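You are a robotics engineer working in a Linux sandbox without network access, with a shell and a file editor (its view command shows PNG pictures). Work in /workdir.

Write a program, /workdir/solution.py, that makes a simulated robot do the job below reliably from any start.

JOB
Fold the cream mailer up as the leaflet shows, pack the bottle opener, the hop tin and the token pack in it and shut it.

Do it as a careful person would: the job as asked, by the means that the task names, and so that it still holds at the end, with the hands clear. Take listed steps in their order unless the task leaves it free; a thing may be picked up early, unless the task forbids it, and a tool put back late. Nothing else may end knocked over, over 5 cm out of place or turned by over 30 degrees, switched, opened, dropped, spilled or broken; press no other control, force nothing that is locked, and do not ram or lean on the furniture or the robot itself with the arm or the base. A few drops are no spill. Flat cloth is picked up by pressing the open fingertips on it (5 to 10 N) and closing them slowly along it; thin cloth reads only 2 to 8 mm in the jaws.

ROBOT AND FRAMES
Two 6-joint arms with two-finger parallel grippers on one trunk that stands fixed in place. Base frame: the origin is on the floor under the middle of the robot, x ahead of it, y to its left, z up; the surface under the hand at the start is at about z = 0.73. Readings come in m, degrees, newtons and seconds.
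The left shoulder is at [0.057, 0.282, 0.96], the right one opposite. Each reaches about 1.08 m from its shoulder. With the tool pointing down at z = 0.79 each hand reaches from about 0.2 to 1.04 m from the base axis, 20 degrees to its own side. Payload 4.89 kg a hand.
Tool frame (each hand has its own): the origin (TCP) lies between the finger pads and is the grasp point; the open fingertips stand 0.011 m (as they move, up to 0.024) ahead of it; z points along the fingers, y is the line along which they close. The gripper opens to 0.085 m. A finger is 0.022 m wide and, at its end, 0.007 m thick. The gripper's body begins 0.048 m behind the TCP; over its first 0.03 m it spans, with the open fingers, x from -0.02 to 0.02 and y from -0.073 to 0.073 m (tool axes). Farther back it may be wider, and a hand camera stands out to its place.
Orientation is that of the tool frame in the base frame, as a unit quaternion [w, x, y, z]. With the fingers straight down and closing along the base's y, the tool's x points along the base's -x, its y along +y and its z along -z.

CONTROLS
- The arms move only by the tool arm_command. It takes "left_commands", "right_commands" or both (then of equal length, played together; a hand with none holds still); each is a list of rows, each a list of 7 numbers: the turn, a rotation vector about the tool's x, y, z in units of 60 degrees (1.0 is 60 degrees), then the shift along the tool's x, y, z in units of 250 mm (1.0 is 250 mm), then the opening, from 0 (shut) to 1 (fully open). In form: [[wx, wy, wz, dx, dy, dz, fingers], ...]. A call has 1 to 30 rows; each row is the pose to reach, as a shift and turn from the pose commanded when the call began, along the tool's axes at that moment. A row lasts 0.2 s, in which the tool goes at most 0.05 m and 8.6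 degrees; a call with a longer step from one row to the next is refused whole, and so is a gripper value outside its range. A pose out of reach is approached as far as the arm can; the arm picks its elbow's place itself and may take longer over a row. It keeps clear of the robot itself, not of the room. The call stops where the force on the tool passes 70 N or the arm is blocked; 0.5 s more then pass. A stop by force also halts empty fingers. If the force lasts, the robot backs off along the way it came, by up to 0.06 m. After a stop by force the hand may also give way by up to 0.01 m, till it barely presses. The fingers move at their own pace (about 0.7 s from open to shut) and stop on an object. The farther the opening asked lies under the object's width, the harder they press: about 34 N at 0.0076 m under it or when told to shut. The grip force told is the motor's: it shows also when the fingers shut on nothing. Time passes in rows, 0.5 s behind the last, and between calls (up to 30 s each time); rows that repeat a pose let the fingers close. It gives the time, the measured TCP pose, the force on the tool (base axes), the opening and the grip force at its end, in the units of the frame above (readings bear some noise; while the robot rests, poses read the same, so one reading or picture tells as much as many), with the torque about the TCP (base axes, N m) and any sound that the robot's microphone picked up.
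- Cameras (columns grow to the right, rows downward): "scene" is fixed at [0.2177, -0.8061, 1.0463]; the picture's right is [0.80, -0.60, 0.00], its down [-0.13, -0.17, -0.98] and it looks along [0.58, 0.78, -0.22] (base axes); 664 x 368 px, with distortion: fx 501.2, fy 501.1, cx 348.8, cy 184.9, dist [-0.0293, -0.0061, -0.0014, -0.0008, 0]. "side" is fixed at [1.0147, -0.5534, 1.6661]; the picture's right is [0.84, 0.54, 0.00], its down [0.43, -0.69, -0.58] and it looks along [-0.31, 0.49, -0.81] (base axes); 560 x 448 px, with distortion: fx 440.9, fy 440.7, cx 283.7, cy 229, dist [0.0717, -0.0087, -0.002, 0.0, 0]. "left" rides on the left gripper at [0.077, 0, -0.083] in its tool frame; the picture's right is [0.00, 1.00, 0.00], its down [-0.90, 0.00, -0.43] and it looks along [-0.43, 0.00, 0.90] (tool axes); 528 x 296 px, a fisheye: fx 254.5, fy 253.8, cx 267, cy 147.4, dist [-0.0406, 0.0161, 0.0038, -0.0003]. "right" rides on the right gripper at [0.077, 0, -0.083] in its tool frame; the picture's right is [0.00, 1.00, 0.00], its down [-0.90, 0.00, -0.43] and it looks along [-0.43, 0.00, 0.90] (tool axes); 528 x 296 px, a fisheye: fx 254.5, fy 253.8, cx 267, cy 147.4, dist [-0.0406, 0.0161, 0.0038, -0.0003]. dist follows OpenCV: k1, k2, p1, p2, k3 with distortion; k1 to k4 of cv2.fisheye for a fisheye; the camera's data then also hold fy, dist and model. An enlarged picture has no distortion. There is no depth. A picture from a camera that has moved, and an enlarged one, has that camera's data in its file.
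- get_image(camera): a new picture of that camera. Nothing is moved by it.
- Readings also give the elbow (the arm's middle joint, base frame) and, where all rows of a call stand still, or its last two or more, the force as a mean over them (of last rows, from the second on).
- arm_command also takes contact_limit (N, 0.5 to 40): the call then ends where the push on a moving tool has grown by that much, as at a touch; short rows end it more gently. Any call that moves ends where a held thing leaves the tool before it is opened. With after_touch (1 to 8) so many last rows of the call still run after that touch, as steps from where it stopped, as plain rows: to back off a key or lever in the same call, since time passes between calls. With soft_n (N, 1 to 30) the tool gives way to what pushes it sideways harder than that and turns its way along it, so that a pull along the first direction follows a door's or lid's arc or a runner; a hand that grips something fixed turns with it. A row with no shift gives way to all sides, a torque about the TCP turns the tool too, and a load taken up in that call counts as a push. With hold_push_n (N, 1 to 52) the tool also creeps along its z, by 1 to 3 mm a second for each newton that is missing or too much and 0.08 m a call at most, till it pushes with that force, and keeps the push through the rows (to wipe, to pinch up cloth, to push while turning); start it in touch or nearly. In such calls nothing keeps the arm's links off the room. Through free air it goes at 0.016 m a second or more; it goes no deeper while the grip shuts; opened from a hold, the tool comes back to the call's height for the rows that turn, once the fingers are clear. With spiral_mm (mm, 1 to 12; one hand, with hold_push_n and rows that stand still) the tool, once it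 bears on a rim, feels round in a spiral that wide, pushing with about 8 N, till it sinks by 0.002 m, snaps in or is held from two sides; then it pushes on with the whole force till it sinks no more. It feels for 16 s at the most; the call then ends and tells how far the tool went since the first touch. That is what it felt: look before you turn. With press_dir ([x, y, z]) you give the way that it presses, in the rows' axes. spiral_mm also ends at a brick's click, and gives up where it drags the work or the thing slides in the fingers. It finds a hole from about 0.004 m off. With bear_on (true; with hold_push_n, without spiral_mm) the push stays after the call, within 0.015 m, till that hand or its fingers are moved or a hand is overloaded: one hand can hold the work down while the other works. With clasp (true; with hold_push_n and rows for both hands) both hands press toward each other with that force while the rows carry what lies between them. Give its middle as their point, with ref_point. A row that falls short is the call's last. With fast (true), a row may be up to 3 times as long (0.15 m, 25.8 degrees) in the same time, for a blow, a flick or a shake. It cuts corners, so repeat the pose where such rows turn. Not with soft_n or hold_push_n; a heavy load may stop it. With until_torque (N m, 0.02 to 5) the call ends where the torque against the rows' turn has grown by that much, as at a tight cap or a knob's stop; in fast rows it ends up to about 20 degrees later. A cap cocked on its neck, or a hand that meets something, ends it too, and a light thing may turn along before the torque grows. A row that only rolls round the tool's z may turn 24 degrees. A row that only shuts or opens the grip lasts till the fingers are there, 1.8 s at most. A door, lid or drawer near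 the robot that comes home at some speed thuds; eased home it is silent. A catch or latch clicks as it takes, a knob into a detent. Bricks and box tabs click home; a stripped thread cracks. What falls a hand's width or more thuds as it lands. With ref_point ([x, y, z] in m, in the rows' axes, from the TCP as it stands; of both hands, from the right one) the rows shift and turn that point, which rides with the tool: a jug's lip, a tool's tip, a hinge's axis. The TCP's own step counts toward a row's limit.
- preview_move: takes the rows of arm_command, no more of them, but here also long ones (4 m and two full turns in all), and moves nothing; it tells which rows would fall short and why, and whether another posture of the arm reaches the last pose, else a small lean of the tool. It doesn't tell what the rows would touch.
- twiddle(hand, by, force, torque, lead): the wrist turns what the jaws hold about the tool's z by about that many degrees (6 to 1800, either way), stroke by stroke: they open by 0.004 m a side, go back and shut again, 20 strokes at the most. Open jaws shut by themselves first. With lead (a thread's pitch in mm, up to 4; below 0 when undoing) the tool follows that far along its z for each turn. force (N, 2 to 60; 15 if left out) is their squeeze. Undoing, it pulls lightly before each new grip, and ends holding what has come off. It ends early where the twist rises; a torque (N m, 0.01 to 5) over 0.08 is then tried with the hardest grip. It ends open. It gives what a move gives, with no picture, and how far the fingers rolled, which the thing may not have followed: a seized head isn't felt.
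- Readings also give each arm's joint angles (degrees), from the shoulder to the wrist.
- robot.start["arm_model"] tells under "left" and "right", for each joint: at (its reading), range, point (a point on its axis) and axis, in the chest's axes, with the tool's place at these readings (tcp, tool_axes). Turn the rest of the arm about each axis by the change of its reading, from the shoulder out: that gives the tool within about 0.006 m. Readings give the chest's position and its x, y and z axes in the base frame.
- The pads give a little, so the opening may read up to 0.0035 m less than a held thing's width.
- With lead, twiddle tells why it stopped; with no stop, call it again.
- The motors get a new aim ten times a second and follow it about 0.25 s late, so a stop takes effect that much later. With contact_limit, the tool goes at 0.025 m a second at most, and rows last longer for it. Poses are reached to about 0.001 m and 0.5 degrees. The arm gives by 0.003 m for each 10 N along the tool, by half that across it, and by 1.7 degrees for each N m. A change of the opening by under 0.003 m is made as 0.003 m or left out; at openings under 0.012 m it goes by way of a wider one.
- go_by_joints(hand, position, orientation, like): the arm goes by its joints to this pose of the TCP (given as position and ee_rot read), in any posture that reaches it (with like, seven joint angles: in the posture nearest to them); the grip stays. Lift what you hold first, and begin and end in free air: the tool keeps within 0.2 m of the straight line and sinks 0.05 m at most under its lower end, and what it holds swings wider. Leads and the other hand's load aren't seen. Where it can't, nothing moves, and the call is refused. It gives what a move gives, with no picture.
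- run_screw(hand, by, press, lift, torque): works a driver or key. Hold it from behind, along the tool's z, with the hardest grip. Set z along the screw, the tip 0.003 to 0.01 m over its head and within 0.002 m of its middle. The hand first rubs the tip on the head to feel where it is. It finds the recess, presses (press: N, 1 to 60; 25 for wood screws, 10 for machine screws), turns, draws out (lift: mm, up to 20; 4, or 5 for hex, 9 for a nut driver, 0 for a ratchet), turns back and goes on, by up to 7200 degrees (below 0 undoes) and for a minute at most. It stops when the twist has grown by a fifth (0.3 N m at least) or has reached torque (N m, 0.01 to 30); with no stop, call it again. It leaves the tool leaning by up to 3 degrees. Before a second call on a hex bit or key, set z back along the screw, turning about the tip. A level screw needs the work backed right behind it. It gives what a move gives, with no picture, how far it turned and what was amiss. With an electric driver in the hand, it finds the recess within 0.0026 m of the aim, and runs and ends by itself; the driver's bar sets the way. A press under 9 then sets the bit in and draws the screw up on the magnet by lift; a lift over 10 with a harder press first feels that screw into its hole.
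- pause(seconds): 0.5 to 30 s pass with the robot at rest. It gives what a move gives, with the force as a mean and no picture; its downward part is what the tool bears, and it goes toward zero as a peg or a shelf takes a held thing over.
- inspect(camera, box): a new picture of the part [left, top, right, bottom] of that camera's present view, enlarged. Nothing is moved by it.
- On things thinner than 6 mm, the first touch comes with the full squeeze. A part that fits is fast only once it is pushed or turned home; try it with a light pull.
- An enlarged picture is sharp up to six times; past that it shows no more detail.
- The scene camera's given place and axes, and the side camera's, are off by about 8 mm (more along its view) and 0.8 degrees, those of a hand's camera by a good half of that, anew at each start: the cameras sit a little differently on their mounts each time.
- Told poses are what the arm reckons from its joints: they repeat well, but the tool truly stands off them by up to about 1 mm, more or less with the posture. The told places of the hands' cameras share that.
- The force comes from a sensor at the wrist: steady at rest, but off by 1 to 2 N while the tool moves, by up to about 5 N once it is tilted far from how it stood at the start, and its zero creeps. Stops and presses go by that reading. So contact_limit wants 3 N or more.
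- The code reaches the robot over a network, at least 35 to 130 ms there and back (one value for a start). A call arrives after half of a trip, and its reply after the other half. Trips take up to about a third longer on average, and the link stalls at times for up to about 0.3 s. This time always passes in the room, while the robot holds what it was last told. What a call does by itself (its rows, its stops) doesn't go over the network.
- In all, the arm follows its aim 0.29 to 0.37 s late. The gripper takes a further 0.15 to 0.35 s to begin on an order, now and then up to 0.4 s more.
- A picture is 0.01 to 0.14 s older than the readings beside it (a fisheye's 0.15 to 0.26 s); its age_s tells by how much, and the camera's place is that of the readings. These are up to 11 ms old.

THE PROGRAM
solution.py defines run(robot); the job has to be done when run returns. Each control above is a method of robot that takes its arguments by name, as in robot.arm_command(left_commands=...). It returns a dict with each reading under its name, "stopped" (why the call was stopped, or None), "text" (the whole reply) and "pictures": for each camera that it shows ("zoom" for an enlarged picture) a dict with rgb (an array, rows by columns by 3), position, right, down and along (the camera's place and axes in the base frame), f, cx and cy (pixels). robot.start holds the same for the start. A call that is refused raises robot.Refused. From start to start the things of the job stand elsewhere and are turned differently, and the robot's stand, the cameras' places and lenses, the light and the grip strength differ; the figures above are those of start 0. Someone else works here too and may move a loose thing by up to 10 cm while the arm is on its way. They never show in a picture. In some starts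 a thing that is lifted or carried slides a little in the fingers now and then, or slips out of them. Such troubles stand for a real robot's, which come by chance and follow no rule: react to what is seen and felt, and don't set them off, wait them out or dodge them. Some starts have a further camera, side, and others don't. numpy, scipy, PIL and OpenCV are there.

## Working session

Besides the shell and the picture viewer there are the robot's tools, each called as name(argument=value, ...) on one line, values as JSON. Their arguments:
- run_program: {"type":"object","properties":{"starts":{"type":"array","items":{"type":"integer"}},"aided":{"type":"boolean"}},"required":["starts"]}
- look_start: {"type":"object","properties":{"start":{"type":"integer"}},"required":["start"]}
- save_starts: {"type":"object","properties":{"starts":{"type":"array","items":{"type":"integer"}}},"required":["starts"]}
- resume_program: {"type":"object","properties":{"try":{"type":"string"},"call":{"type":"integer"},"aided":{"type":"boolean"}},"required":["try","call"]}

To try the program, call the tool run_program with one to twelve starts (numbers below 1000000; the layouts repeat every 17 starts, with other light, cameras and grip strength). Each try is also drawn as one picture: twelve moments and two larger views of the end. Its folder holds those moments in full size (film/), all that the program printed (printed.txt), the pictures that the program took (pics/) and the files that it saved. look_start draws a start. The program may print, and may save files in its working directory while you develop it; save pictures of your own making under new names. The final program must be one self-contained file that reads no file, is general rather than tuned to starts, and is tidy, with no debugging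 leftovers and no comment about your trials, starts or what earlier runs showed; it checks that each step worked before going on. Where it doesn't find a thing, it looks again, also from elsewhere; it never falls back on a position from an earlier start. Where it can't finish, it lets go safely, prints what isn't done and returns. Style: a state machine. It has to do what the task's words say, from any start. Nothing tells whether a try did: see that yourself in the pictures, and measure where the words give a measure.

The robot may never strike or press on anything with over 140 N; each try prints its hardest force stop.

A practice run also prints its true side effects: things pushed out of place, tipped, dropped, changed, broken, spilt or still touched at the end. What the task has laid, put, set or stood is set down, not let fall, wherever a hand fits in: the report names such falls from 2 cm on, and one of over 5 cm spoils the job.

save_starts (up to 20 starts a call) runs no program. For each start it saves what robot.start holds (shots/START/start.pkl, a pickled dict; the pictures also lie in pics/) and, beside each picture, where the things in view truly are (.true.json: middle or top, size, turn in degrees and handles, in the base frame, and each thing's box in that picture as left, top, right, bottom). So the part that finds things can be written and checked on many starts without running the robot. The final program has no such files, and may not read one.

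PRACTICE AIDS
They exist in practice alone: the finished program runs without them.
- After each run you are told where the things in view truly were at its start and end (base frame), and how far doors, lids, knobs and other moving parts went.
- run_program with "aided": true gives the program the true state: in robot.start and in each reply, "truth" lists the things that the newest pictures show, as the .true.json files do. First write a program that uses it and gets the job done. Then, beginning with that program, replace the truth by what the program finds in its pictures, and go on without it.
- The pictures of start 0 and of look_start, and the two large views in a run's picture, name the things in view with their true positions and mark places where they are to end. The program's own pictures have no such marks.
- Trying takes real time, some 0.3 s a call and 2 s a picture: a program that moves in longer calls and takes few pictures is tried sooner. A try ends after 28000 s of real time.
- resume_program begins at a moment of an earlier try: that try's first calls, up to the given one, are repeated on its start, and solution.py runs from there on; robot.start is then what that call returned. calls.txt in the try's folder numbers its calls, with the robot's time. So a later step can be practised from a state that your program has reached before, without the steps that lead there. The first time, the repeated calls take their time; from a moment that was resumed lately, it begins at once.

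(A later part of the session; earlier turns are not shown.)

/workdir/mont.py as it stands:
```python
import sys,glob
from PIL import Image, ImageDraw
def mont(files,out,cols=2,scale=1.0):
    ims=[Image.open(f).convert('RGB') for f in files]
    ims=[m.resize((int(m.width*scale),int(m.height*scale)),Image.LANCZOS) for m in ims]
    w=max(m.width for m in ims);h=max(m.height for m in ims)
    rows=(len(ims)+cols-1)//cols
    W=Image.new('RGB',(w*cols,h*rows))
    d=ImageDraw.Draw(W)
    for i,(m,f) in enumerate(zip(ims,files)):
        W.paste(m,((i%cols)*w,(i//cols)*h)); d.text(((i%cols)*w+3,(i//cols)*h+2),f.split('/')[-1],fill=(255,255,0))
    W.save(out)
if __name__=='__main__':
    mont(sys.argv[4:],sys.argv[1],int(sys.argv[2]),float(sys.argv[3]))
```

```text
truly, parts that move: cream mailer tuck flap turns from 90 (shut) to 0 (open) degrees: -0 at the start, -0 to 116.9 on the way, 88.5 at the end; cream mailer right lid wing turns from 90 (shut) to 0 (open) degrees: 0 at the start, 0 to 163.1 on the way, 92.1 at the end; cream mailer lid turns from 90 (shut) to 0 (open) degrees: -0 at the start, -5.8 to 91.1 on the way, 91.1 at the end; cream mailer left inner wall turns from 90 (shut) to 0 (open) degrees: 0 at the start, 0 to 100.1 on the way, 94.8 at the end; cream mailer left wall top turns from 90 (shut) to 0 (open) degrees: 0 at the start, -0.4 to 99.4 on the way, 84.6 at the end; cream mailer left back ear turns from 90 (shut) to 0 (open) degrees: 0 at the start, -46.5 to 146.5 on the way, 89.6 at the end; cream mailer left outer wall turns from 90 (shut) to 0 (open) degrees: 0 at the start, -0.1 to 90.4 on the way, 89.6 at the end; cream mailer right back ear turns from 90 (shut) to 0 (open) degrees: 0 at the start, -46.5 to 144.5 on the way, 89.5 at the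 end
The mailer is folded, packed and shut.

start 513: the program ran to its end; ended at 607 s after 318 calls; force stops 0; side effects: none; picture: runs/086_start513/film.png
truly, at the start (base frame, m): cream mailer middle [0.56, -0.003, 0.731], turned 42.0 degrees; bottle opener middle [0.562, 0.434, 0.739], turned -75.0 degrees; cream mailer inside top [0.557, 0.0, 0.733], turned 42.0 degrees; hop tin middle [0.674, 0.498, 0.739], turned 59.0 degrees; token pack middle [0.629, -0.288, 0.739], turned -67.0 degrees; cream mailer left front ear middle [0.528, -0.156, 0.731], turned to -0.0 degrees (shut 90.0, open 0.0); cream mailer left outer wall middle [0.46, -0.094, 0.731], turned to 0.0 degrees (shut 90.0, open 0.0); cream mailer left wall top middle [0.435, -0.117, 0.731], turned to 0.0 degrees (shut 90.0, open 0.0); cream mailer left inner wall middle [0.409, -0.14, 0.731], turned to 0.0 degrees (shut 90.0, open 0.0); cream mailer front wall middle [0.623, -0.071, 0.731], turned to 0.0 degrees (shut 90.0, open 0.0); cream mailer left back ear middle [0.404, -0.021, 0.731], turned to 0.0 degrees (shut 90.0, open 0.0); cream mailer back wall middle [0.497, 0.066, 0.731], turned to -0.0 degrees (shut 90.0, open 0.0); cream mailer right lid wing middle [0.52, 0.212, 0.731], turned to 0.0 degrees (shut 90.0, open 0.0); cream mailer right front ear middle [0.716, 0.016, 0.731], turned to -0.0 degrees (shut 90.0, open 0.0); cream mailer right back ear middle [0.592, 0.151, 0.731], turned to 0.0 degrees (shut 90.0, open 0.0); leaflet middle [0.92, 0.359, 0.863], turned -88.0 degrees
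truly, at the end (base frame, m): cream mailer middle [0.552, -0.043, 0.731], turned -89.0 degrees; bottle opener middle [0.587, -0.043, 0.742], turned -90.0 degrees; cream mailer inside top [0.556, -0.043, 0.733], turned -89.0 degrees; hop tin middle [0.535, 0.014, 0.742], turned 63.0 degrees; cream mailer left wall top middle [0.55, 0.057, 0.794], turned to 91.5 degrees (shut 90.0, open 0.0); cream mailer right wall top middle [0.553, -0.143, 0.795], turned to 90.3 degrees (shut 90.0, open 0.0); cream mailer left front ear middle [0.516, 0.056, 0.762], turned to 89.5 degrees (shut 90.0, open 0.0); cream mailer right front ear middle [0.519, -0.144, 0.762], turned to 89.5 degrees (shut 90.0, open 0.0); cream mailer left lid wing middle [0.55, 0.048, 0.769], turned to 91.6 degrees (shut 90.0, open 0.0); cream mailer left outer wall middle [0.55, 0.06, 0.763], turned to 89.6 degrees (shut 90.0, open 0.0); cream mailer right lid wing middle [0.553, -0.134, 0.769], turned to 91.6 degrees (shut 90.0, open 0.0); cream mailer left inner wall middle [0.55, 0.053, 0.763], turned to 87.8 degrees (shut 90.0, open 0.0); cream mailer right outer wall middle [0.553, -0.147, 0.763], turned to 89.6 degrees (shut 90.0, open 0.0); cream mailer right inner wall middle [0.553, -0.139, 0.763], turned to 89.1 degrees (shut 90.0, open 0.0); cream mailer left back ear middle [0.583, 0.058, 0.761], turned to 89.6 degrees (shut 90.0, open 0.0); cream mailer right back ear middle [0.587, -0.143, 0.761], turned to 89.6 degrees (shut 90.0, open 0.0)
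truly, parts that move: cream mailer left front ear turns from 90 (shut) to 0 (open) degrees: -0 at the start, -14.1 to 146.7 on the way, 89.5 at the end; cream mailer left outer wall turns from 90 (shut) to 0 (open) degrees: 0 at the start, -0.1 to 90.4 on the way, 89.6 at the end; cream mailer left wall top turns from 90 (shut) to 0 (open) degrees: 0 at the start, -0.1 to 99.4 on the way, 91.5 at the end; cream mailer left inner wall turns from 90 (shut) to 0 (open) degrees: 0 at the start, 0 to 109.4 on the way, 87.8 at the end; cream mailer front wall turns from 90 (shut) to 0 (open) degrees: 0 at the start, 0 to 141.6 on the way, 89.3 at the end; cream mailer left back ear turns from 90 (shut) to 0 (open) degrees: 0 at the start, -52.8 to 146.8 on the way, 89.6 at the end; cream mailer back wall turns from 90 (shut) to 0 (open) degrees: -0 at the start, -0.4 to 154.3 on the way, 91.1 at the end; cream mailer right lid wing turns from 90 (shut) to 0 (open) degrees: 0 at the start, 0 to 161.2 on the way, 91.6 at the end
The mailer is folded, packed and shut.

start 514: the program ran to its end; ended at 622 s after 319 calls; force stops 0; side effects: none; picture: runs/086_start514/film.png
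truly, at the start (base frame, m): cream mailer middle [0.79, 0.267, 0.731], turned 152.0 degrees; bottle opener middle [0.807, 0.57, 0.739], turned -4.0 degrees; cream mailer inside top [0.788, 0.263, 0.733], turned 152.0 degrees; hop tin middle [0.845, 0.477, 0.739], turned 173.0 degrees; token pack middle [0.887, -0.203, 0.739], turned 37.0 degrees; cream mailer tuck flap middle [0.664, 0.025, 0.731], turned to -0.0 degrees (shut 90.0, open 0.0); cream mailer right lid wing middle [0.601, 0.156, 0.731], turned to 0.0 degrees (shut 90.0, open 0.0); cream mailer lid middle [0.704, 0.103, 0.731], turned to -0.0 degrees (shut 90.0, open 0.0); cream mailer right inner wall middle [0.609, 0.361, 0.731], turned to 0.0 degrees (shut 90.0, open 0.0); cream mailer right front ear middle [0.719, 0.407, 0.731], turned to -0.0 degrees (shut 90.0, open 0.0); cream mailer right wall top middle [0.639, 0.345, 0.731], turned to 0.0 degrees (shut 90.0, open 0.0); cream mailer right outer wall middle [0.67, 0.329, 0.731], turned to 0.0 degrees (shut 90.0, open 0.0); cream mailer left lid wing middle [0.806, 0.049, 0.731], turned to 0.0 degrees (shut 90.0, open 0.0); cream mailer right back ear middle [0.634, 0.244, 0.731], turned to 0.0 degrees (shut 90.0, open 0.0); cream mailer back wall middle [0.746, 0.184, 0.731], turned to -0.0 degrees (shut 90.0, open 0.0); cream mailer left back ear middle [0.86, 0.126, 0.731], turned to 0.0 degrees (shut 90.0, open 0.0)
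truly, at the end (base frame, m): cream mailer middle [0.64, 0.002, 0.731], turned -91.0 degrees; bottle opener middle [0.678, 0.004, 0.742], turned -91.0 degrees; cream mailer inside top [0.644, 0.002, 0.733], turned -91.0 degrees; hop tin middle [0.626, 0.062, 0.742], turned 171.0 degrees; token pack middle [0.62, -0.024, 0.742], turned 89.0 degrees; cream mailer right wall top middle [0.638, -0.098, 0.795], turned to 85.2 degrees (shut 90.0, open 0.0); cream mailer left wall top middle [0.642, 0.102, 0.795], turned to 84.6 degrees (shut 90.0, open 0.0); cream mailer right front ear middle [0.603, -0.097, 0.762], turned to 89.5 degrees (shut 90.0, open 0.0); cream mailer left front ear middle [0.608, 0.103, 0.762], turned to 89.5 degrees (shut 90.0, open 0.0); cream mailer right lid wing middle [0.638, -0.089, 0.769], turned to 91.9 degrees (shut 90.0, open 0.0); cream mailer left lid wing middle [0.642, 0.094, 0.769], turned to 90.0 degrees (shut 90.0, open 0.0); cream mailer right outer wall middle [0.638, -0.101, 0.763], turned to 89.6 degrees (shut 90.0, open 0.0); cream mailer left outer wall middle [0.642, 0.106, 0.763], turned to 89.6 degrees (shut 90.0, open 0.0); cream mailer right inner wall middle [0.638, -0.094, 0.764], turned to 94.2 degrees (shut 90.0, open 0.0); cream mailer left inner wall middle [0.642, 0.098, 0.764], turned to 94.7 degrees (shut 90.0, open 0.0); cream mailer right back ear middle [0.671, -0.099, 0.761], turned to 89.6 degrees (shut 90.0, open 0.0)
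truly, parts that move: cream mailer tuck flap turns from 90 (shut) to 0 (open) degrees: -0 at the start, -0 to 117.5 on the way, 88.5 at the end; cream mailer right lid wing turns from 90 (shut) to 0 (open) degrees: 0 at the start, 0 to 162.5 on the way, 91.9 at the end; cream mailer lid turns from 90 (shut) to 0 (open) degrees: -0 at the start, -5.9 to 91.1 on the way, 91.1 at the end; cream mailer right inner wall turns from 90 (shut) to 0 (open) degrees: 0 at the start, 0 to 109.3 on the way, 94.2 at the end; cream mailer right front ear turns from 90 (shut) to 0 (open) degrees: -0 at the start, -11.4 to 144 on the way, 89.5 at the end; cream mailer right wall top turns from 90 (shut) to 0 (open) degrees: 0 at the start, -0.2 to 99.6 on the way, 85.2 at the end; cream mailer right outer wall turns from 90 (shut) to 0 (open) degrees: 0 at the start, 0 to 90.4 on the way, 89.6 at the end; cream mailer left lid wing turns from 90 (shut) to 0 (open) degrees: 0 at the start, 0 to 159.9 on the way, 90 at the end
The mailer is folded, packed and shut.

start 515: the program ran to its end; ended at 561 s after 287 calls; force stops 0; side effects: none; picture: runs/086_start515/film.png
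truly, at the start (base frame, m): cream mailer middle [0.607, -0.006, 0.731], turned -107.0 degrees; bottle opener middle [0.546, 0.314, 0.739], turned -37.0 degrees; cream mailer inside top [0.611, -0.007, 0.733], turned -107.0 degrees; hop tin middle [0.664, 0.386, 0.739], turned 82.0 degrees; token pack middle [0.641, -0.401, 0.739], turned -175.0 degrees; cream mailer right back ear middle [0.658, -0.155, 0.731], turned to 0.0 degrees (shut 90.0, open 0.0); cream mailer right lid wing middle [0.751, -0.17, 0.731], turned to 0.0 degrees (shut 90.0, open 0.0); cream mailer right wall top middle [0.558, -0.169, 0.731], turned to 0.0 degrees (shut 90.0, open 0.0); cream mailer right outer wall middle [0.568, -0.136, 0.731], turned to 0.0 degrees (shut 90.0, open 0.0); cream mailer right inner wall middle [0.548, -0.202, 0.731], turned to 0.0 degrees (shut 90.0, open 0.0); cream mailer back wall middle [0.696, -0.033, 0.731], turned to -0.0 degrees (shut 90.0, open 0.0); cream mailer lid middle [0.783, -0.06, 0.731], turned to -0.0 degrees (shut 90.0, open 0.0); cream mailer right front ear middle [0.482, -0.102, 0.731], turned to -0.0 degrees (shut 90.0, open 0.0); cream mailer tuck flap middle [0.867, -0.085, 0.731], turned to -0.0 degrees (shut 90.0, open 0.0); cream mailer left inner wall middle [0.666, 0.189, 0.731], turned to 0.0 degrees (shut 90.0, open 0.0); cream mailer front wall middle [0.518, 0.02, 0.731], turned to 0.0 degrees (shut 90.0, open 0.0)
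truly, at the end (base frame, m): cream mailer middle [0.573, 0.037, 0.731], turned -90.0 degrees; bottle opener middle [0.612, 0.039, 0.742], turned -90.0 degrees; cream mailer inside top [0.577, 0.037, 0.733], turned -90.0 degrees; hop tin middle [0.555, 0.097, 0.742], turned 82.0 degrees; token pack middle [0.554, 0.011, 0.742], turned -90.0 degrees; cream mailer left wall top middle [0.574, 0.137, 0.795], turned to 87.1 degrees (shut 90.0, open 0.0); cream mailer right wall top middle [0.572, -0.063, 0.794], turned to 92.7 degrees (shut 90.0, open 0.0); cream mailer left front ear middle [0.539, 0.138, 0.762], turned to 89.5 degrees (shut 90.0, open 0.0); cream mailer right front ear middle [0.538, -0.063, 0.762], turned to 89.5 degrees (shut 90.0, open 0.0); cream mailer left lid wing middle [0.574, 0.128, 0.769], turned to 92.9 degrees (shut 90.0, open 0.0); cream mailer right lid wing middle [0.572, -0.054, 0.769], turned to 91.7 degrees (shut 90.0, open 0.0); cream mailer left outer wall middle [0.574, 0.141, 0.763], turned to 89.6 degrees (shut 90.0, open 0.0); cream mailer right outer wall middle [0.572, -0.066, 0.763], turned to 89.6 degrees (shut 90.0, open 0.0); cream mailer left inner wall middle [0.573, 0.134, 0.764], turned to 92.3 degrees (shut 90.0, open 0.0); cream mailer right inner wall middle [0.572, -0.059, 0.763], turned to 86.6 degrees (shut 90.0, open 0.0); cream mailer left back ear middle [0.607, 0.137, 0.761], turned to 89.6 degrees (shut 90.0, open 0.0)
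truly, parts that move: cream mailer right back ear turns from 90 (shut) to 0 (open) degrees: 0 at the start, -48.4 to 143.2 on the way, 89.6 at the end; cream mailer right lid wing turns from 90 (shut) to 0 (open) degrees: 0 at the start, 0 to 162.1 on the way, 91.7 at the end; cream mailer right wall top turns from 90 (shut) to 0 (open) degrees: 0 at the start, 0 to 99.5 on the way, 92.7 at the end; cream mailer right outer wall turns from 90 (shut) to 0 (open) degrees: 0 at the start, 0 to 90.4 on the way, 89.6 at the end; cream mailer right inner wall turns from 90 (shut) to 0 (open) degrees: 0 at the start, -0.1 to 106.2 on the way, 86.6 at the end; cream mailer back wall turns from 90 (shut) to 0 (open) degrees: -0 at the start, -0.2 to 153.1 on the way, 91 at the end; cream mailer lid turns from 90 (shut) to 0 (open) degrees: -0 at the start, -5.8 to 91.2 on the way, 91.2 at the end; cream mailer right front ear turns from 90 (shut) to 0 (open) degrees: -0 at the start, -16.5 to 145.4 on the way, 89.5 at the end
The mailer is folded, packed and shut.

start 516: the program ran to its end; ended at 592 s after 298 calls; force stops 0; side effects: none; picture: runs/086_start516/film.png
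truly, at the start (base frame, m): cream mailer middle [0.656, -0.008, 0.731], turned -102.0 degrees; bottle opener middle [0.634, 0.326, 0.739], turned -9.0 degrees; cream mailer inside top [0.66, -0.009, 0.733], turned -102.0 degrees; hop tin middle [0.783, 0.359, 0.739], turned -113.0 degrees; token pack middle [0.737, -0.275, 0.739], turned -65.0 degrees; cream mailer right wall top middle [0.619, -0.174, 0.731], turned to 0.0 degrees (shut 90.0, open 0.0); cream mailer right outer wall middle [0.626, -0.14, 0.731], turned to 0.0 degrees (shut 90.0, open 0.0); cream mailer right inner wall middle [0.612, -0.207, 0.731], turned to 0.0 degrees (shut 90.0, open 0.0); cream mailer right front ear middle [0.539, -0.112, 0.731], turned to -0.0 degrees (shut 90.0, open 0.0); cream mailer right back ear middle [0.718, -0.152, 0.731], turned to 0.0 degrees (shut 90.0, open 0.0); cream mailer left front ear middle [0.594, 0.136, 0.731], turned to -0.0 degrees (shut 90.0, open 0.0); cream mailer front wall middle [0.565, 0.012, 0.731], turned to 0.0 degrees (shut 90.0, open 0.0); cream mailer back wall middle [0.747, -0.028, 0.731], turned to -0.0 degrees (shut 90.0, open 0.0); cream mailer left inner wall middle [0.7, 0.191, 0.731], turned to 0.0 degrees (shut 90.0, open 0.0); cream mailer right lid wing middle [0.812, -0.161, 0.731], turned to 0.0 degrees (shut 90.0, open 0.0); cream mailer left wall top middle [0.692, 0.158, 0.731], turned to 0.0 degrees (shut 90.0, open 0.0)
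truly, at the end (base frame, m): cream mailer middle [0.564, 0.003, 0.731], turned -91.0 degrees; bottle opener middle [0.602, 0.004, 0.742], turned -90.0 degrees; cream mailer inside top [0.568, 0.003, 0.733], turned -91.0 degrees; hop tin middle [0.548, 0.063, 0.742], turned -110.0 degrees; token pack middle [0.544, -0.022, 0.742], turned -90.0 degrees; cream mailer right wall top middle [0.563, -0.097, 0.794], turned to 91.1 degrees (shut 90.0, open 0.0); cream mailer left wall top middle [0.565, 0.103, 0.795], turned to 87.6 degrees (shut 90.0, open 0.0); cream mailer right front ear middle [0.528, -0.097, 0.762], turned to 89.5 degrees (shut 90.0, open 0.0); cream mailer left front ear middle [0.531, 0.103, 0.762], turned to 89.5 degrees (shut 90.0, open 0.0); cream mailer right lid wing middle [0.563, -0.088, 0.769], turned to 92.1 degrees (shut 90.0, open 0.0); cream mailer left lid wing middle [0.565, 0.094, 0.769], turned to 92.0 degrees (shut 90.0, open 0.0); cream mailer right outer wall middle [0.562, -0.101, 0.763], turned to 89.6 degrees (shut 90.0, open 0.0); cream mailer left outer wall middle [0.565, 0.106, 0.763], turned to 89.6 degrees (shut 90.0, open 0.0); cream mailer right inner wall middle [0.563, -0.093, 0.763], turned to 88.2 degrees (shut 90.0, open 0.0); cream mailer left inner wall middle [0.565, 0.099, 0.764], turned to 91.8 degrees (shut 90.0, open 0.0); cream mailer right back ear middle [0.596, -0.098, 0.761], turned to 89.6 degrees (shut 90.0, open 0.0)
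truly, parts that move: cream mailer right wall top turns from 90 (shut) to 0 (open) degrees: 0 at the start, 0 to 99.6 on the way, 91.1 at the end; cream mailer right outer wall turns from 90 (shut) to 0 (open) degrees: 0 at the start, 0 to 90.4 on the way, 89.6 at the end; cream mailer right inner wall turns from 90 (shut) to 0 (open) degrees: 0 at the start, 0 to 105.6 on the way, 88.2 at the end; cream mailer right front ear turns from 90 (shut) to 0 (open) degrees: -0 at the start, -11.8 to 144.1 on the way, 89.5 at the end; cream mailer right back ear turns from 90 (shut) to 0 (open) degrees: 0 at the start, -48 to 144 on the way, 89.6 at the end; cream mailer left front ear turns from 90 (shut) to 0 (open) degrees: -0 at the start, -11.8 to 145.2 on the way, 89.5 at the end; cream mailer front wall turns from 90 (shut) to 0 (open) degrees: 0 at the start, 0 to 140.5 on the way, 89.3 at the end; cream mailer back wall turns from 90 (shut) to 0 (open) degrees: -0 at the start, -0.4 to 153 on the way, 91.1 at the end
pack ['hop tin']: the jaws missed it
The mailer is folded, packed and shut.

start 517: the program ran to its end; ended at 598 s after 307 calls; force stops 0; side effects: none; picture: runs/086_start517/film.png
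truly, at the start (base frame, m): cream mailer middle [0.687, 0.038, 0.731], turned -134.0 degrees; bottle opener middle [0.69, 0.38, 0.739], turned 91.0 degrees; cream mailer inside top [0.69, 0.035, 0.733], turned -134.0 degrees; hop tin middle [0.808, 0.316, 0.739], turned -44.0 degrees; token pack middle [0.67, -0.349, 0.739], turned -160.0 degrees; cream mailer right inner wall middle [0.544, -0.108, 0.731], turned to 0.0 degrees (shut 90.0, open 0.0); cream mailer right back ear middle [0.664, -0.118, 0.731], turned to 0.0 degrees (shut 90.0, open 0.0); cream mailer right wall top middle [0.568, -0.084, 0.731], turned to 0.0 degrees (shut 90.0, open 0.0); cream mailer right outer wall middle [0.593, -0.059, 0.731], turned to 0.0 degrees (shut 90.0, open 0.0); cream mailer right lid wing middle [0.739, -0.175, 0.731], turned to 0.0 degrees (shut 90.0, open 0.0); cream mailer right front ear middle [0.533, 0.011, 0.731], turned to -0.0 degrees (shut 90.0, open 0.0); cream mailer left front ear middle [0.711, 0.193, 0.731], turned to -0.0 degrees (shut 90.0, open 0.0); cream mailer front wall middle [0.621, 0.103, 0.731], turned to 0.0 degrees (shut 90.0, open 0.0); cream mailer back wall middle [0.754, -0.028, 0.731], turned to -0.0 degrees (shut 90.0, open 0.0); cream mailer lid middle [0.819, -0.092, 0.731], turned to -0.0 degrees (shut 90.0, open 0.0); cream mailer tuck flap middle [0.882, -0.153, 0.731], turned to -0.0 degrees (shut 90.0, open 0.0)
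truly, at the end (base frame, m): cream mailer middle [0.621, -0.001, 0.731], turned -89.0 degrees; bottle opener middle [0.659, -0.001, 0.742], turned -90.0 degrees; cream mailer inside top [0.625, -0.001, 0.733], turned -89.0 degrees; hop tin middle [0.604, 0.057, 0.742], turned -44.0 degrees; token pack middle [0.604, -0.028, 0.742], turned -90.0 degrees; cream mailer left wall top middle [0.62, 0.099, 0.795], turned to 87.9 degrees (shut 90.0, open 0.0); cream mailer right wall top middle [0.622, -0.102, 0.795], turned to 88.4 degrees (shut 90.0, open 0.0); cream mailer left front ear middle [0.585, 0.098, 0.762], turned to 89.5 degrees (shut 90.0, open 0.0); cream mailer right front ear middle [0.588, -0.102, 0.762], turned to 89.5 degrees (shut 90.0, open 0.0); cream mailer left lid wing middle [0.62, 0.09, 0.769], turned to 92.0 degrees (shut 90.0, open 0.0); cream mailer right lid wing middle [0.622, -0.093, 0.769], turned to 91.5 degrees (shut 90.0, open 0.0); cream mailer left outer wall middle [0.62, 0.102, 0.763], turned to 89.6 degrees (shut 90.0, open 0.0); cream mailer right outer wall middle [0.622, -0.105, 0.763], turned to 89.6 degrees (shut 90.0, open 0.0); cream mailer left inner wall middle [0.62, 0.095, 0.764], turned to 91.4 degrees (shut 90.0, open 0.0); cream mailer right inner wall middle [0.622, -0.098, 0.764], turned to 90.9 degrees (shut 90.0, open 0.0); cream mailer left back ear middle [0.653, 0.099, 0.761], turned to 89.6 degrees (shut 90.0, open 0.0)
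truly, parts that move: cream mailer right inner wall turns from 90 (shut) to 0 (open) degrees: 0 at the start, 0 to 99.3 on the way, 90.9 at the end; cream mailer right back ear turns from 90 (shut) to 0 (open) degrees: 0 at the start, -47 to 143.3 on the way, 89.5 at the end; cream mailer right wall top turns from 90 (shut) to 0 (open) degrees: 0 at the start, 0 to 99.6 on the way, 88.4 at the end; cream mailer right outer wall turns from 90 (shut) to 0 (open) degrees: 0 at the start, 0 to 90.4 on the way, 89.6 at the end; cream mailer right lid wing turns from 90 (shut) to 0 (open) degrees: 0 at the start, 0 to 161.6 on the way, 91.5 at the end; cream mailer right front ear turns from 90 (shut) to 0 (open) degrees: -0 at the start, -11.8 to 144.7 on the way, 89.5 at the end; cream mailer left front ear turns from 90 (shut) to 0 (open) degrees: -0 at the start, -11.8 to 143.7 on the way, 89.5 at the end; cream mailer front wall turns from 90 (shut) to 0 (open) degrees: 0 at the start, -0.1 to 140.5 on the way, 89.2 at the end
The mailer is folded, packed and shut.

start 518: the program ran to its end; ended at 599 s after 314 calls; force stops 0; side effects: none; picture: runs/086_start518/film.png
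truly, at the start (base frame, m): cream mailer middle [0.601, -0.026, 0.731], turned 60.0 degrees; bottle opener middle [0.572, 0.263, 0.739], turned -106.0 degrees; cream mailer inside top [0.597, -0.024, 0.733], turned 60.0 degrees; hop tin middle [0.681, 0.285, 0.739], turned -61.0 degrees; token pack middle [0.482, -0.484, 0.739], turned -88.0 degrees; cream mailer right lid wing middle [0.499, 0.168, 0.731], turned to 0.0 degrees (shut 90.0, open 0.0); cream mailer right back ear middle [0.586, 0.131, 0.731], turned to 0.0 degrees (shut 90.0, open 0.0); cream mailer left front ear middle [0.615, -0.182, 0.731], turned to -0.0 degrees (shut 90.0, open 0.0); cream mailer lid middle [0.442, 0.068, 0.731], turned to -0.0 degrees (shut 90.0, open 0.0); cream mailer back wall middle [0.52, 0.022, 0.731], turned to -0.0 degrees (shut 90.0, open 0.0); cream mailer right outer wall middle [0.669, 0.091, 0.731], turned to 0.0 degrees (shut 90.0, open 0.0); cream mailer right wall top middle [0.687, 0.121, 0.731], turned to 0.0 degrees (shut 90.0, open 0.0); cream mailer right inner wall middle [0.704, 0.15, 0.731], turned to 0.0 degrees (shut 90.0, open 0.0); cream mailer tuck flap middle [0.366, 0.112, 0.731], turned to -0.0 degrees (shut 90.0, open 0.0); cream mailer left inner wall middle [0.497, -0.202, 0.731], turned to 0.0 degrees (shut 90.0, open 0.0); cream mailer left wall top middle [0.515, -0.172, 0.731], turned to 0.0 degrees (shut 90.0, open 0.0)
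truly, at the end (base frame, m): cream mailer middle [0.555, -0.055, 0.731], turned -89.0 degrees; bottle opener middle [0.592, -0.055, 0.742], turned -90.0 degrees; cream mailer inside top [0.559, -0.055, 0.733], turned -89.0 degrees; hop tin middle [0.539, 0.003, 0.742], turned -61.0 degrees; token pack middle [0.533, -0.082, 0.742], turned -89.0 degrees; cream mailer left wall top middle [0.554, 0.045, 0.795], turned to 86.4 degrees (shut 90.0, open 0.0); cream mailer right wall top middle [0.557, -0.156, 0.794], turned to 93.0 degrees (shut 90.0, open 0.0); cream mailer left front ear middle [0.519, 0.044, 0.762], turned to 89.5 degrees (shut 90.0, open 0.0); cream mailer right front ear middle [0.522, -0.156, 0.762], turned to 89.5 degrees (shut 90.0, open 0.0); cream mailer left lid wing middle [0.554, 0.036, 0.769], turned to 91.9 degrees (shut 90.0, open 0.0); cream mailer right lid wing middle [0.557, -0.147, 0.769], turned to 91.1 degrees (shut 90.0, open 0.0); cream mailer left outer wall middle [0.553, 0.048, 0.763], turned to 89.6 degrees (shut 90.0, open 0.0); cream mailer right outer wall middle [0.557, -0.159, 0.763], turned to 89.6 degrees (shut 90.0, open 0.0); cream mailer left inner wall middle [0.554, 0.041, 0.764], turned to 93.0 degrees (shut 90.0, open 0.0); cream mailer right inner wall middle [0.556, -0.152, 0.763], turned to 86.3 degrees (shut 90.0, open 0.0); cream mailer left back ear middle [0.587, 0.045, 0.761], turned to 89.6 degrees (shut 90.0, open 0.0)
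truly, parts that move: cream mailer right lid wing turns from 90 (shut) to 0 (open) degrees: 0 at the start, 0 to 160.6 on the way, 91.1 at the end; cream mailer right back ear turns from 90 (shut) to 0 (open) degrees: 0 at the start, -54.9 to 141.7 on the way, 89.5 at the end; cream mailer left front ear turns from 90 (shut) to 0 (open) degrees: -0 at the start, -14.7 to 141.9 on the way, 89.5 at the end; cream mailer lid turns from 90 (shut) to 0 (open) degrees: -0 at the start, -5.1 to 91 on the way, 91 at the end; cream mailer back wall turns from 90 (shut) to 0 (open) degrees: -0 at the start, -0.5 to 154.9 on the way, 91.1 at the end; cream mailer right outer wall turns from 90 (shut) to 0 (open) degrees: 0 at the start, -0.3 to 90.4 on the way, 89.6 at the end; cream mailer right wall top turns from 90 (shut) to 0 (open) degrees: 0 at the start, 0 to 99.5 on the way, 93 at the end; cream mailer right inner wall turns from 90 (shut) to 0 (open) degrees: 0 at the start, 0 to 107.2 on the way, 86.3 at the end
The mailer is folded, packed and shut.

start 519: the program ran to its end; ended at 563 s after 281 calls; force stops 0; side effects: none; picture: runs/086_start519/film.png
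truly, at the start (base frame, m): cream mailer middle [0.646, -0.054, 0.731], turned 3.0 degrees; bottle opener middle [0.512, 0.429, 0.739], turned -170.0 degrees; cream mailer inside top [0.646, -0.05, 0.733], turned 3.0 degrees; hop tin middle [0.666, 0.356, 0.739], turned -137.0 degrees; token pack middle [0.504, -0.274, 0.739], turned 120.0 degrees; cream mailer tuck flap middle [0.631, 0.217, 0.731], turned to -0.0 degrees (shut 90.0, open 0.0); cream mailer front wall middle [0.651, -0.147, 0.731], turned to 0.0 degrees (shut 90.0, open 0.0); cream mailer left lid wing middle [0.52, 0.124, 0.731], turned to 0.0 degrees (shut 90.0, open 0.0); cream mailer left front ear middle [0.524, -0.153, 0.731], turned to -0.0 degrees (shut 90.0, open 0.0); cream mailer lid middle [0.636, 0.13, 0.731], turned to -0.0 degrees (shut 90.0, open 0.0); cream mailer right front ear middle [0.778, -0.139, 0.731], turned to -0.0 degrees (shut 90.0, open 0.0); leaflet middle [0.857, 0.316, 0.863], turned -83.0 degrees; cream mailer left outer wall middle [0.511, -0.062, 0.731], turned to 0.0 degrees (shut 90.0, open 0.0); cream mailer right lid wing middle [0.751, 0.137, 0.731], turned to 0.0 degrees (shut 90.0, open 0.0); cream mailer right outer wall middle [0.781, -0.047, 0.731], turned to 0.0 degrees (shut 90.0, open 0.0); cream mailer left wall top middle [0.476, -0.064, 0.731], turned to 0.0 degrees (shut 90.0, open 0.0)
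truly, at the end (base frame, m): cream mailer middle [0.561, -0.002, 0.731], turned -91.0 degrees; bottle opener middle [0.601, 0.001, 0.742], turned -91.0 degrees; cream mailer inside top [0.565, -0.002, 0.733], turned -91.0 degrees; hop tin middle [0.546, 0.06, 0.742], turned -135.0 degrees; token pack middle [0.541, -0.027, 0.742], turned 89.0 degrees; cream mailer right wall top middle [0.559, -0.102, 0.794], turned to 93.8 degrees (shut 90.0, open 0.0); cream mailer left wall top middle [0.563, 0.098, 0.795], turned to 88.9 degrees (shut 90.0, open 0.0); cream mailer right front ear middle [0.525, -0.101, 0.762], turned to 89.5 degrees (shut 90.0, open 0.0); cream mailer left front ear middle [0.529, 0.099, 0.762], turned to 89.5 degrees (shut 90.0, open 0.0); cream mailer right lid wing middle [0.56, -0.093, 0.769], turned to 91.6 degrees (shut 90.0, open 0.0); cream mailer right outer wall middle [0.559, -0.105, 0.763], turned to 89.6 degrees (shut 90.0, open 0.0); cream mailer left lid wing middle [0.563, 0.089, 0.769], turned to 92.0 degrees (shut 90.0, open 0.0); cream mailer left outer wall middle [0.563, 0.102, 0.763], turned to 89.6 degrees (shut 90.0, open 0.0); cream mailer right inner wall middle [0.559, -0.098, 0.763], turned to 85.6 degrees (shut 90.0, open 0.0); cream mailer left inner wall middle [0.563, 0.095, 0.764], turned to 90.5 degrees (shut 90.0, open 0.0); cream mailer right back ear middle [0.593, -0.102, 0.761], turned to 89.6 degrees (shut 90.0, open 0.0)
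truly, parts that move: cream mailer tuck flap turns from 90 (shut) to 0 (open) degrees: -0 at the start, -0 to 119.8 on the way, 88.4 at the end; cream mailer front wall turns from 90 (shut) to 0 (open) degrees: 0 at the start, 0 to 142.9 on the way, 89.3 at the end; cream mailer left lid wing turns from 90 (shut) to 0 (open) degrees: 0 at the start, 0 to 162.9 on the way, 92 at the end; cream mailer left front ear turns from 90 (shut) to 0 (open) degrees: -0 at the start, -18.3 to 139.8 on the way, 89.5 at the end; cream mailer lid turns from 90 (shut) to 0 (open) degrees: -0 at the start, -6.8 to 91.2 on the way, 91.2 at the end; cream mailer right front ear turns from 90 (shut) to 0 (open) degrees: -0 at the start, -18.3 to 149.6 on the way, 89.5 at the end; cream mailer left outer wall turns from 90 (shut) to 0 (open) degrees: 0 at the start, 0 to 90.4 on the way, 89.6 at the end; cream mailer right lid wing turns from 90 (shut) to 0 (open) degrees: 0 at the start, 0 to 161.6 on the way, 91.6 at the end
The mailer is folded, packed and shut.

start 524: the program ran to its end; ended at 557 s after 286 calls; force stops 0; side effects: none; picture: runs/086_start524/film.png
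truly, at the start (base frame, m): cream mailer middle [0.745, 0.015, 0.731], turned -128.0 degrees; bottle opener middle [0.691, 0.363, 0.739], turned 135.0 degrees; cream mailer inside top [0.748, 0.013, 0.733], turned -128.0 degrees; hop tin middle [0.604, 0.194, 0.739], turned -126.0 degrees; token pack middle [0.815, -0.507, 0.739], turned -147.0 degrees; cream mailer right inner wall middle [0.62, -0.146, 0.731], turned to 0.0 degrees (shut 90.0, open 0.0); cream mailer right wall top middle [0.641, -0.119, 0.731], turned to 0.0 degrees (shut 90.0, open 0.0); cream mailer right outer wall middle [0.663, -0.092, 0.731], turned to 0.0 degrees (shut 90.0, open 0.0); cream mailer right back ear middle [0.74, -0.141, 0.731], turned to 0.0 degrees (shut 90.0, open 0.0); cream mailer right front ear middle [0.595, -0.03, 0.731], turned to -0.0 degrees (shut 90.0, open 0.0); cream mailer front wall middle [0.671, 0.072, 0.731], turned to 0.0 degrees (shut 90.0, open 0.0); cream mailer right lid wing middle [0.822, -0.189, 0.731], turned to 0.0 degrees (shut 90.0, open 0.0); cream mailer left front ear middle [0.75, 0.172, 0.731], turned to -0.0 degrees (shut 90.0, open 0.0); cream mailer back wall middle [0.819, -0.041, 0.731], turned to -0.0 degrees (shut 90.0, open 0.0)
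truly, at the end (base frame, m): cream mailer middle [0.618, -0.078, 0.731], turned -89.0 degrees; bottle opener middle [0.657, -0.078, 0.742], turned -90.0 degrees; cream mailer inside top [0.622, -0.078, 0.733], turned -89.0 degrees; hop tin middle [0.604, -0.019, 0.742], turned -127.0 degrees; token pack middle [0.601, -0.106, 0.742], turned -90.0 degrees; cream mailer left wall top middle [0.617, 0.023, 0.795], turned to 87.9 degrees (shut 90.0, open 0.0); cream mailer right wall top middle [0.62, -0.178, 0.795], turned to 89.7 degrees (shut 90.0, open 0.0); cream mailer left front ear middle [0.582, 0.022, 0.762], turned to 89.5 degrees (shut 90.0, open 0.0); cream mailer right front ear middle [0.586, -0.178, 0.762], turned to 89.5 degrees (shut 90.0, open 0.0); cream mailer left lid wing middle [0.617, 0.014, 0.769], turned to 91.7 degrees (shut 90.0, open 0.0); cream mailer left outer wall middle [0.617, 0.026, 0.763], turned to 89.6 degrees (shut 90.0, open 0.0); cream mailer right lid wing middle [0.62, -0.169, 0.769], turned to 91.3 degrees (shut 90.0, open 0.0); cream mailer left inner wall middle [0.617, 0.019, 0.764], turned to 91.5 degrees (shut 90.0, open 0.0); cream mailer right outer wall middle [0.62, -0.181, 0.763], turned to 89.6 degrees (shut 90.0, open 0.0); cream mailer right inner wall middle [0.62, -0.174, 0.764], turned to 89.6 degrees (shut 90.0, open 0.0); cream mailer left back ear middle [0.65, 0.023, 0.761], turned to 89.6 degrees (shut 90.0, open 0.0)
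truly, parts that move: cream mailer right inner wall turns from 90 (shut) to 0 (open) degrees: 0 at the start, 0 to 109 on the way, 89.6 at the end; cream mailer right wall top turns from 90 (shut) to 0 (open) degrees: 0 at the start, 0 to 99.6 on the way, 89.7 at the end; cream mailer right outer wall turns from 90 (shut) to 0 (open) degrees: 0 at the start, 0 to 90.4 on the way, 89.6 at the end; cream mailer right back ear turns from 90 (shut) to 0 (open) degrees: 0 at the start, -50 to 142.6 on the way, 89.5 at the end; cream mailer right front ear turns from 90 (shut) to 0 (open) degrees: -0 at the start, -12.6 to 142.3 on the way, 89.5 at the end; cream mailer front wall turns from 90 (shut) to 0 (open) degrees: 0 at the start, 0 to 140.9 on the way, 89.2 at the end; cream mailer right lid wing turns from 90 (shut) to 0 (open) degrees: 0 at the start, 0 to 160.8 on the way, 91.3 at the end; cream mailer left front ear turns from 90 (shut) to 0 (open) degrees: -0 at the start, -12.6 to 144 on the way, 89.5 at the end
The mailer is folded, packed and shut.

start 526: the program ran to its end; ended at 559 s after 287 calls; force stops 0; side effects: none; picture: runs/086_start526/film.png
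truly, at the start (base frame, m): cream mailer middle [0.673, 0.059, 0.731], turned -61.0 degrees; bottle opener middle [0.698, 0.429, 0.739], turned -13.0 degrees; cream mailer inside top [0.677, 0.061, 0.733], turned -61.0 degrees; hop tin middle [0.848, 0.42, 0.739], turned -122.0 degrees; token pack middle [0.704, -0.313, 0.739], turned 86.0 degrees; cream mailer left inner wall middle [0.575, 0.238, 0.731], turned to 0.0 degrees (shut 90.0, open 0.0); cream mailer left wall top middle [0.592, 0.208, 0.731], turned to 0.0 degrees (shut 90.0, open 0.0); cream mailer left outer wall middle [0.608, 0.177, 0.731], turned to 0.0 degrees (shut 90.0, open 0.0); cream mailer left front ear middle [0.532, 0.127, 0.731], turned to -0.0 degrees (shut 90.0, open 0.0); cream mailer left back ear middle [0.692, 0.215, 0.731], turned to 0.0 degrees (shut 90.0, open 0.0); cream mailer right front ear middle [0.654, -0.097, 0.731], turned to -0.0 degrees (shut 90.0, open 0.0); cream mailer left lid wing middle [0.78, 0.249, 0.731], turned to 0.0 degrees (shut 90.0, open 0.0); cream mailer front wall middle [0.592, 0.014, 0.731], turned to 0.0 degrees (shut 90.0, open 0.0); cream mailer right outer wall middle [0.738, -0.059, 0.731], turned to 0.0 degrees (shut 90.0, open 0.0); cream mailer right wall top middle [0.755, -0.09, 0.731], turned to 0.0 degrees (shut 90.0, open 0.0); cream mailer back wall middle [0.755, 0.104, 0.731], turned to -0.0 degrees (shut 90.0, open 0.0)
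truly, at the end (base frame, m): cream mailer middle [0.614, -0.008, 0.731], turned -89.0 degrees; bottle opener middle [0.651, -0.007, 0.742], turned -89.0 degrees; cream mailer inside top [0.618, -0.008, 0.733], turned -89.0 degrees; hop tin middle [0.596, 0.051, 0.742], turned -115.0 degrees; token pack middle [0.596, -0.035, 0.742], turned 91.0 degrees; cream mailer left wall top middle [0.612, 0.092, 0.795], turned to 84.0 degrees (shut 90.0, open 0.0); cream mailer right wall top middle [0.616, -0.108, 0.794], turned to 91.8 degrees (shut 90.0, open 0.0); cream mailer right front ear middle [0.582, -0.109, 0.762], turned to 89.5 degrees (shut 90.0, open 0.0); cream mailer left front ear middle [0.577, 0.092, 0.762], turned to 89.5 degrees (shut 90.0, open 0.0); cream mailer right lid wing middle [0.616, -0.099, 0.769], turned to 91.8 degrees (shut 90.0, open 0.0); cream mailer left lid wing middle [0.612, 0.083, 0.769], turned to 92.5 degrees (shut 90.0, open 0.0); cream mailer left outer wall middle [0.612, 0.096, 0.763], turned to 89.6 degrees (shut 90.0, open 0.0); cream mailer right outer wall middle [0.616, -0.111, 0.763], turned to 89.6 degrees (shut 90.0, open 0.0); cream mailer left inner wall middle [0.612, 0.089, 0.764], turned to 95.4 degrees (shut 90.0, open 0.0); cream mailer right inner wall middle [0.616, -0.104, 0.763], turned to 87.6 degrees (shut 90.0, open 0.0); cream mailer left back ear middle [0.645, 0.093, 0.761], turned to 89.6 degrees (shut 90.0, open 0.0)
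truly, parts that move: cream mailer left inner wall turns from 90 (shut) to 0 (open) degrees: 0 at the start, 0 to 109.5 on the way, 95.4 at the end; cream mailer left wall top turns from 90 (shut) to 0 (open) degrees: 0 at the start, -0.4 to 99.6 on the way, 84 at the end; cream mailer left outer wall turns from 90 (shut) to 0 (open) degrees: 0 at the start, -0.1 to 90.4 on the way, 89.6 at the end; cream mailer left front ear turns from 90 (shut) to 0 (open) degrees: -0 at the start, -8.8 to 141.8 on the way, 89.5 at the end; cream mailer left back ear turns from 90 (shut) to 0 (open) degrees: 0 at the start, -52.5 to 148.1 on the way, 89.6 at the end; cream mailer right front ear turns from 90 (shut) to 0 (open) degrees: -0 at the start, -8.8 to 146.5 on the way, 89.5 at the end; cream mailer left lid wing turns from 90 (shut) to 0 (open) degrees: 0 at the start, 0 to 161.8 on the way, 92.5 at the end; cream mailer front wall turns from 90 (shut) to 0 (open) degrees: 0 at the start, 0 to 139.1 on the way, 89.2 at the end
The mailer is folded, packed and shut.
```

View /workdir/runs/086_start513/film.png

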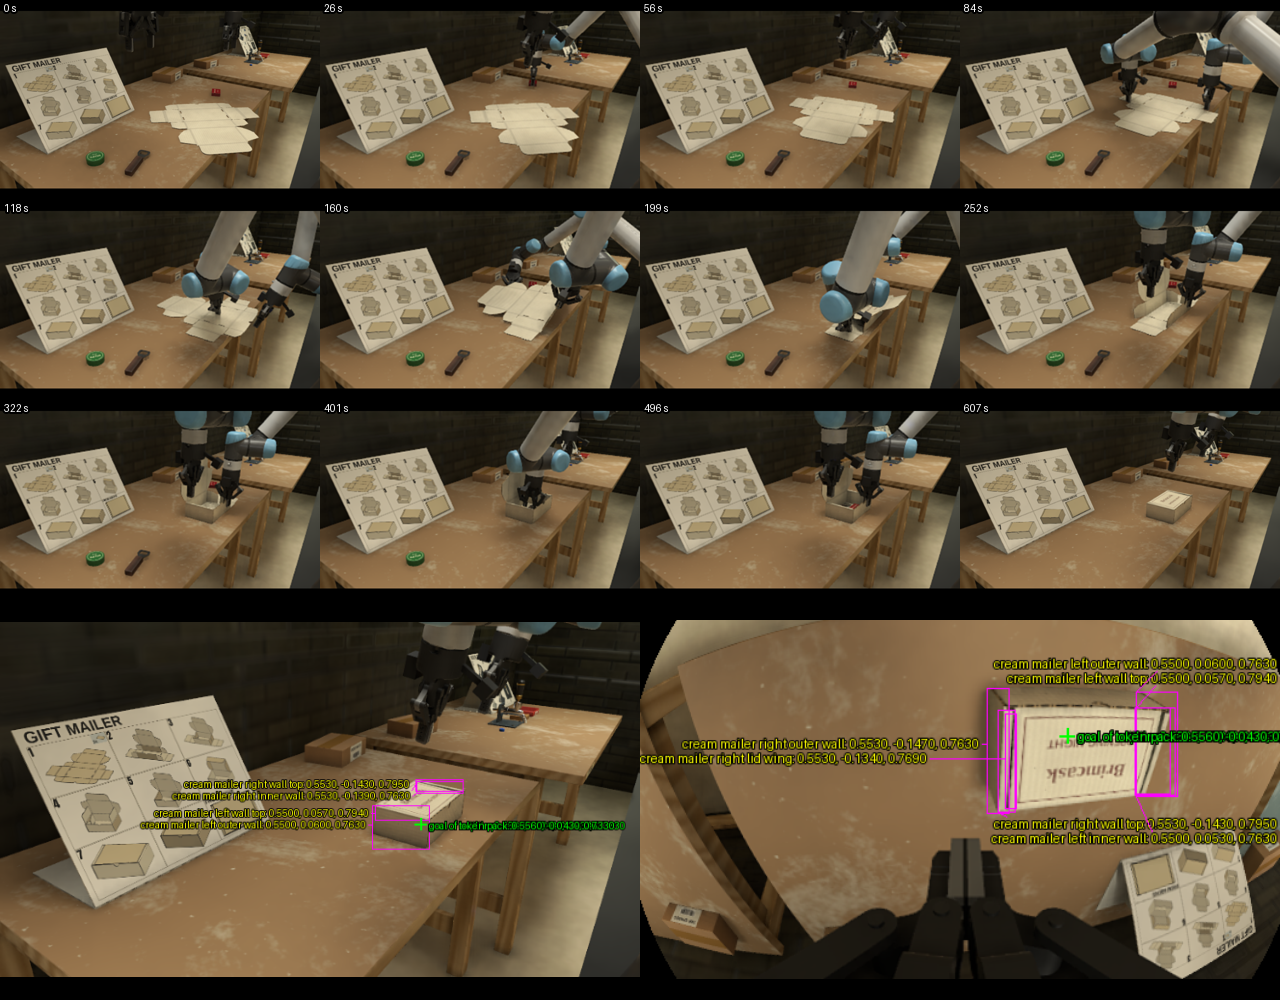

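```bash
cd /workdir; ls runs/086_start513/pics | grep png | tail -16 | tr '\n' ' '; cat dev/mont.py
```

```text
261_left.png 272_left.png 273_right.png 280_left.png 281_right.png 284_right.png 296_left.png 297_right.png 310_left.png 311_right.png 323_left.png 324_right.png 336_left.png 337_right.png 359_left.png 360_right.png import sys,cv2,numpy as np
out=sys.argv[1]; cols=int(sys.argv[2]); fs=sys.argv[3:]
ims=[]
for f in fs:
    im=cv2.imread(f); im=cv2.resize(im,(528,296)); cv2.putText(im,'/'.join(f.split('/')[-3::2]),(5,15),0,0.5,(0,255,255),1); ims.append(im)
while len(ims)%cols: ims.append(np.zeros_like(ims[0]))
cv2.imwrite(out,np.vstack([np.hstack(ims[i:i+cols]) for i in range(0,len(ims),cols)]))
```

```bash
cd /workdir && python3 dev/mont.py m.png 2 runs/086_start513/pics/{336_left,337_right,359_left,360_right}.png
```

```text
(no output)
```

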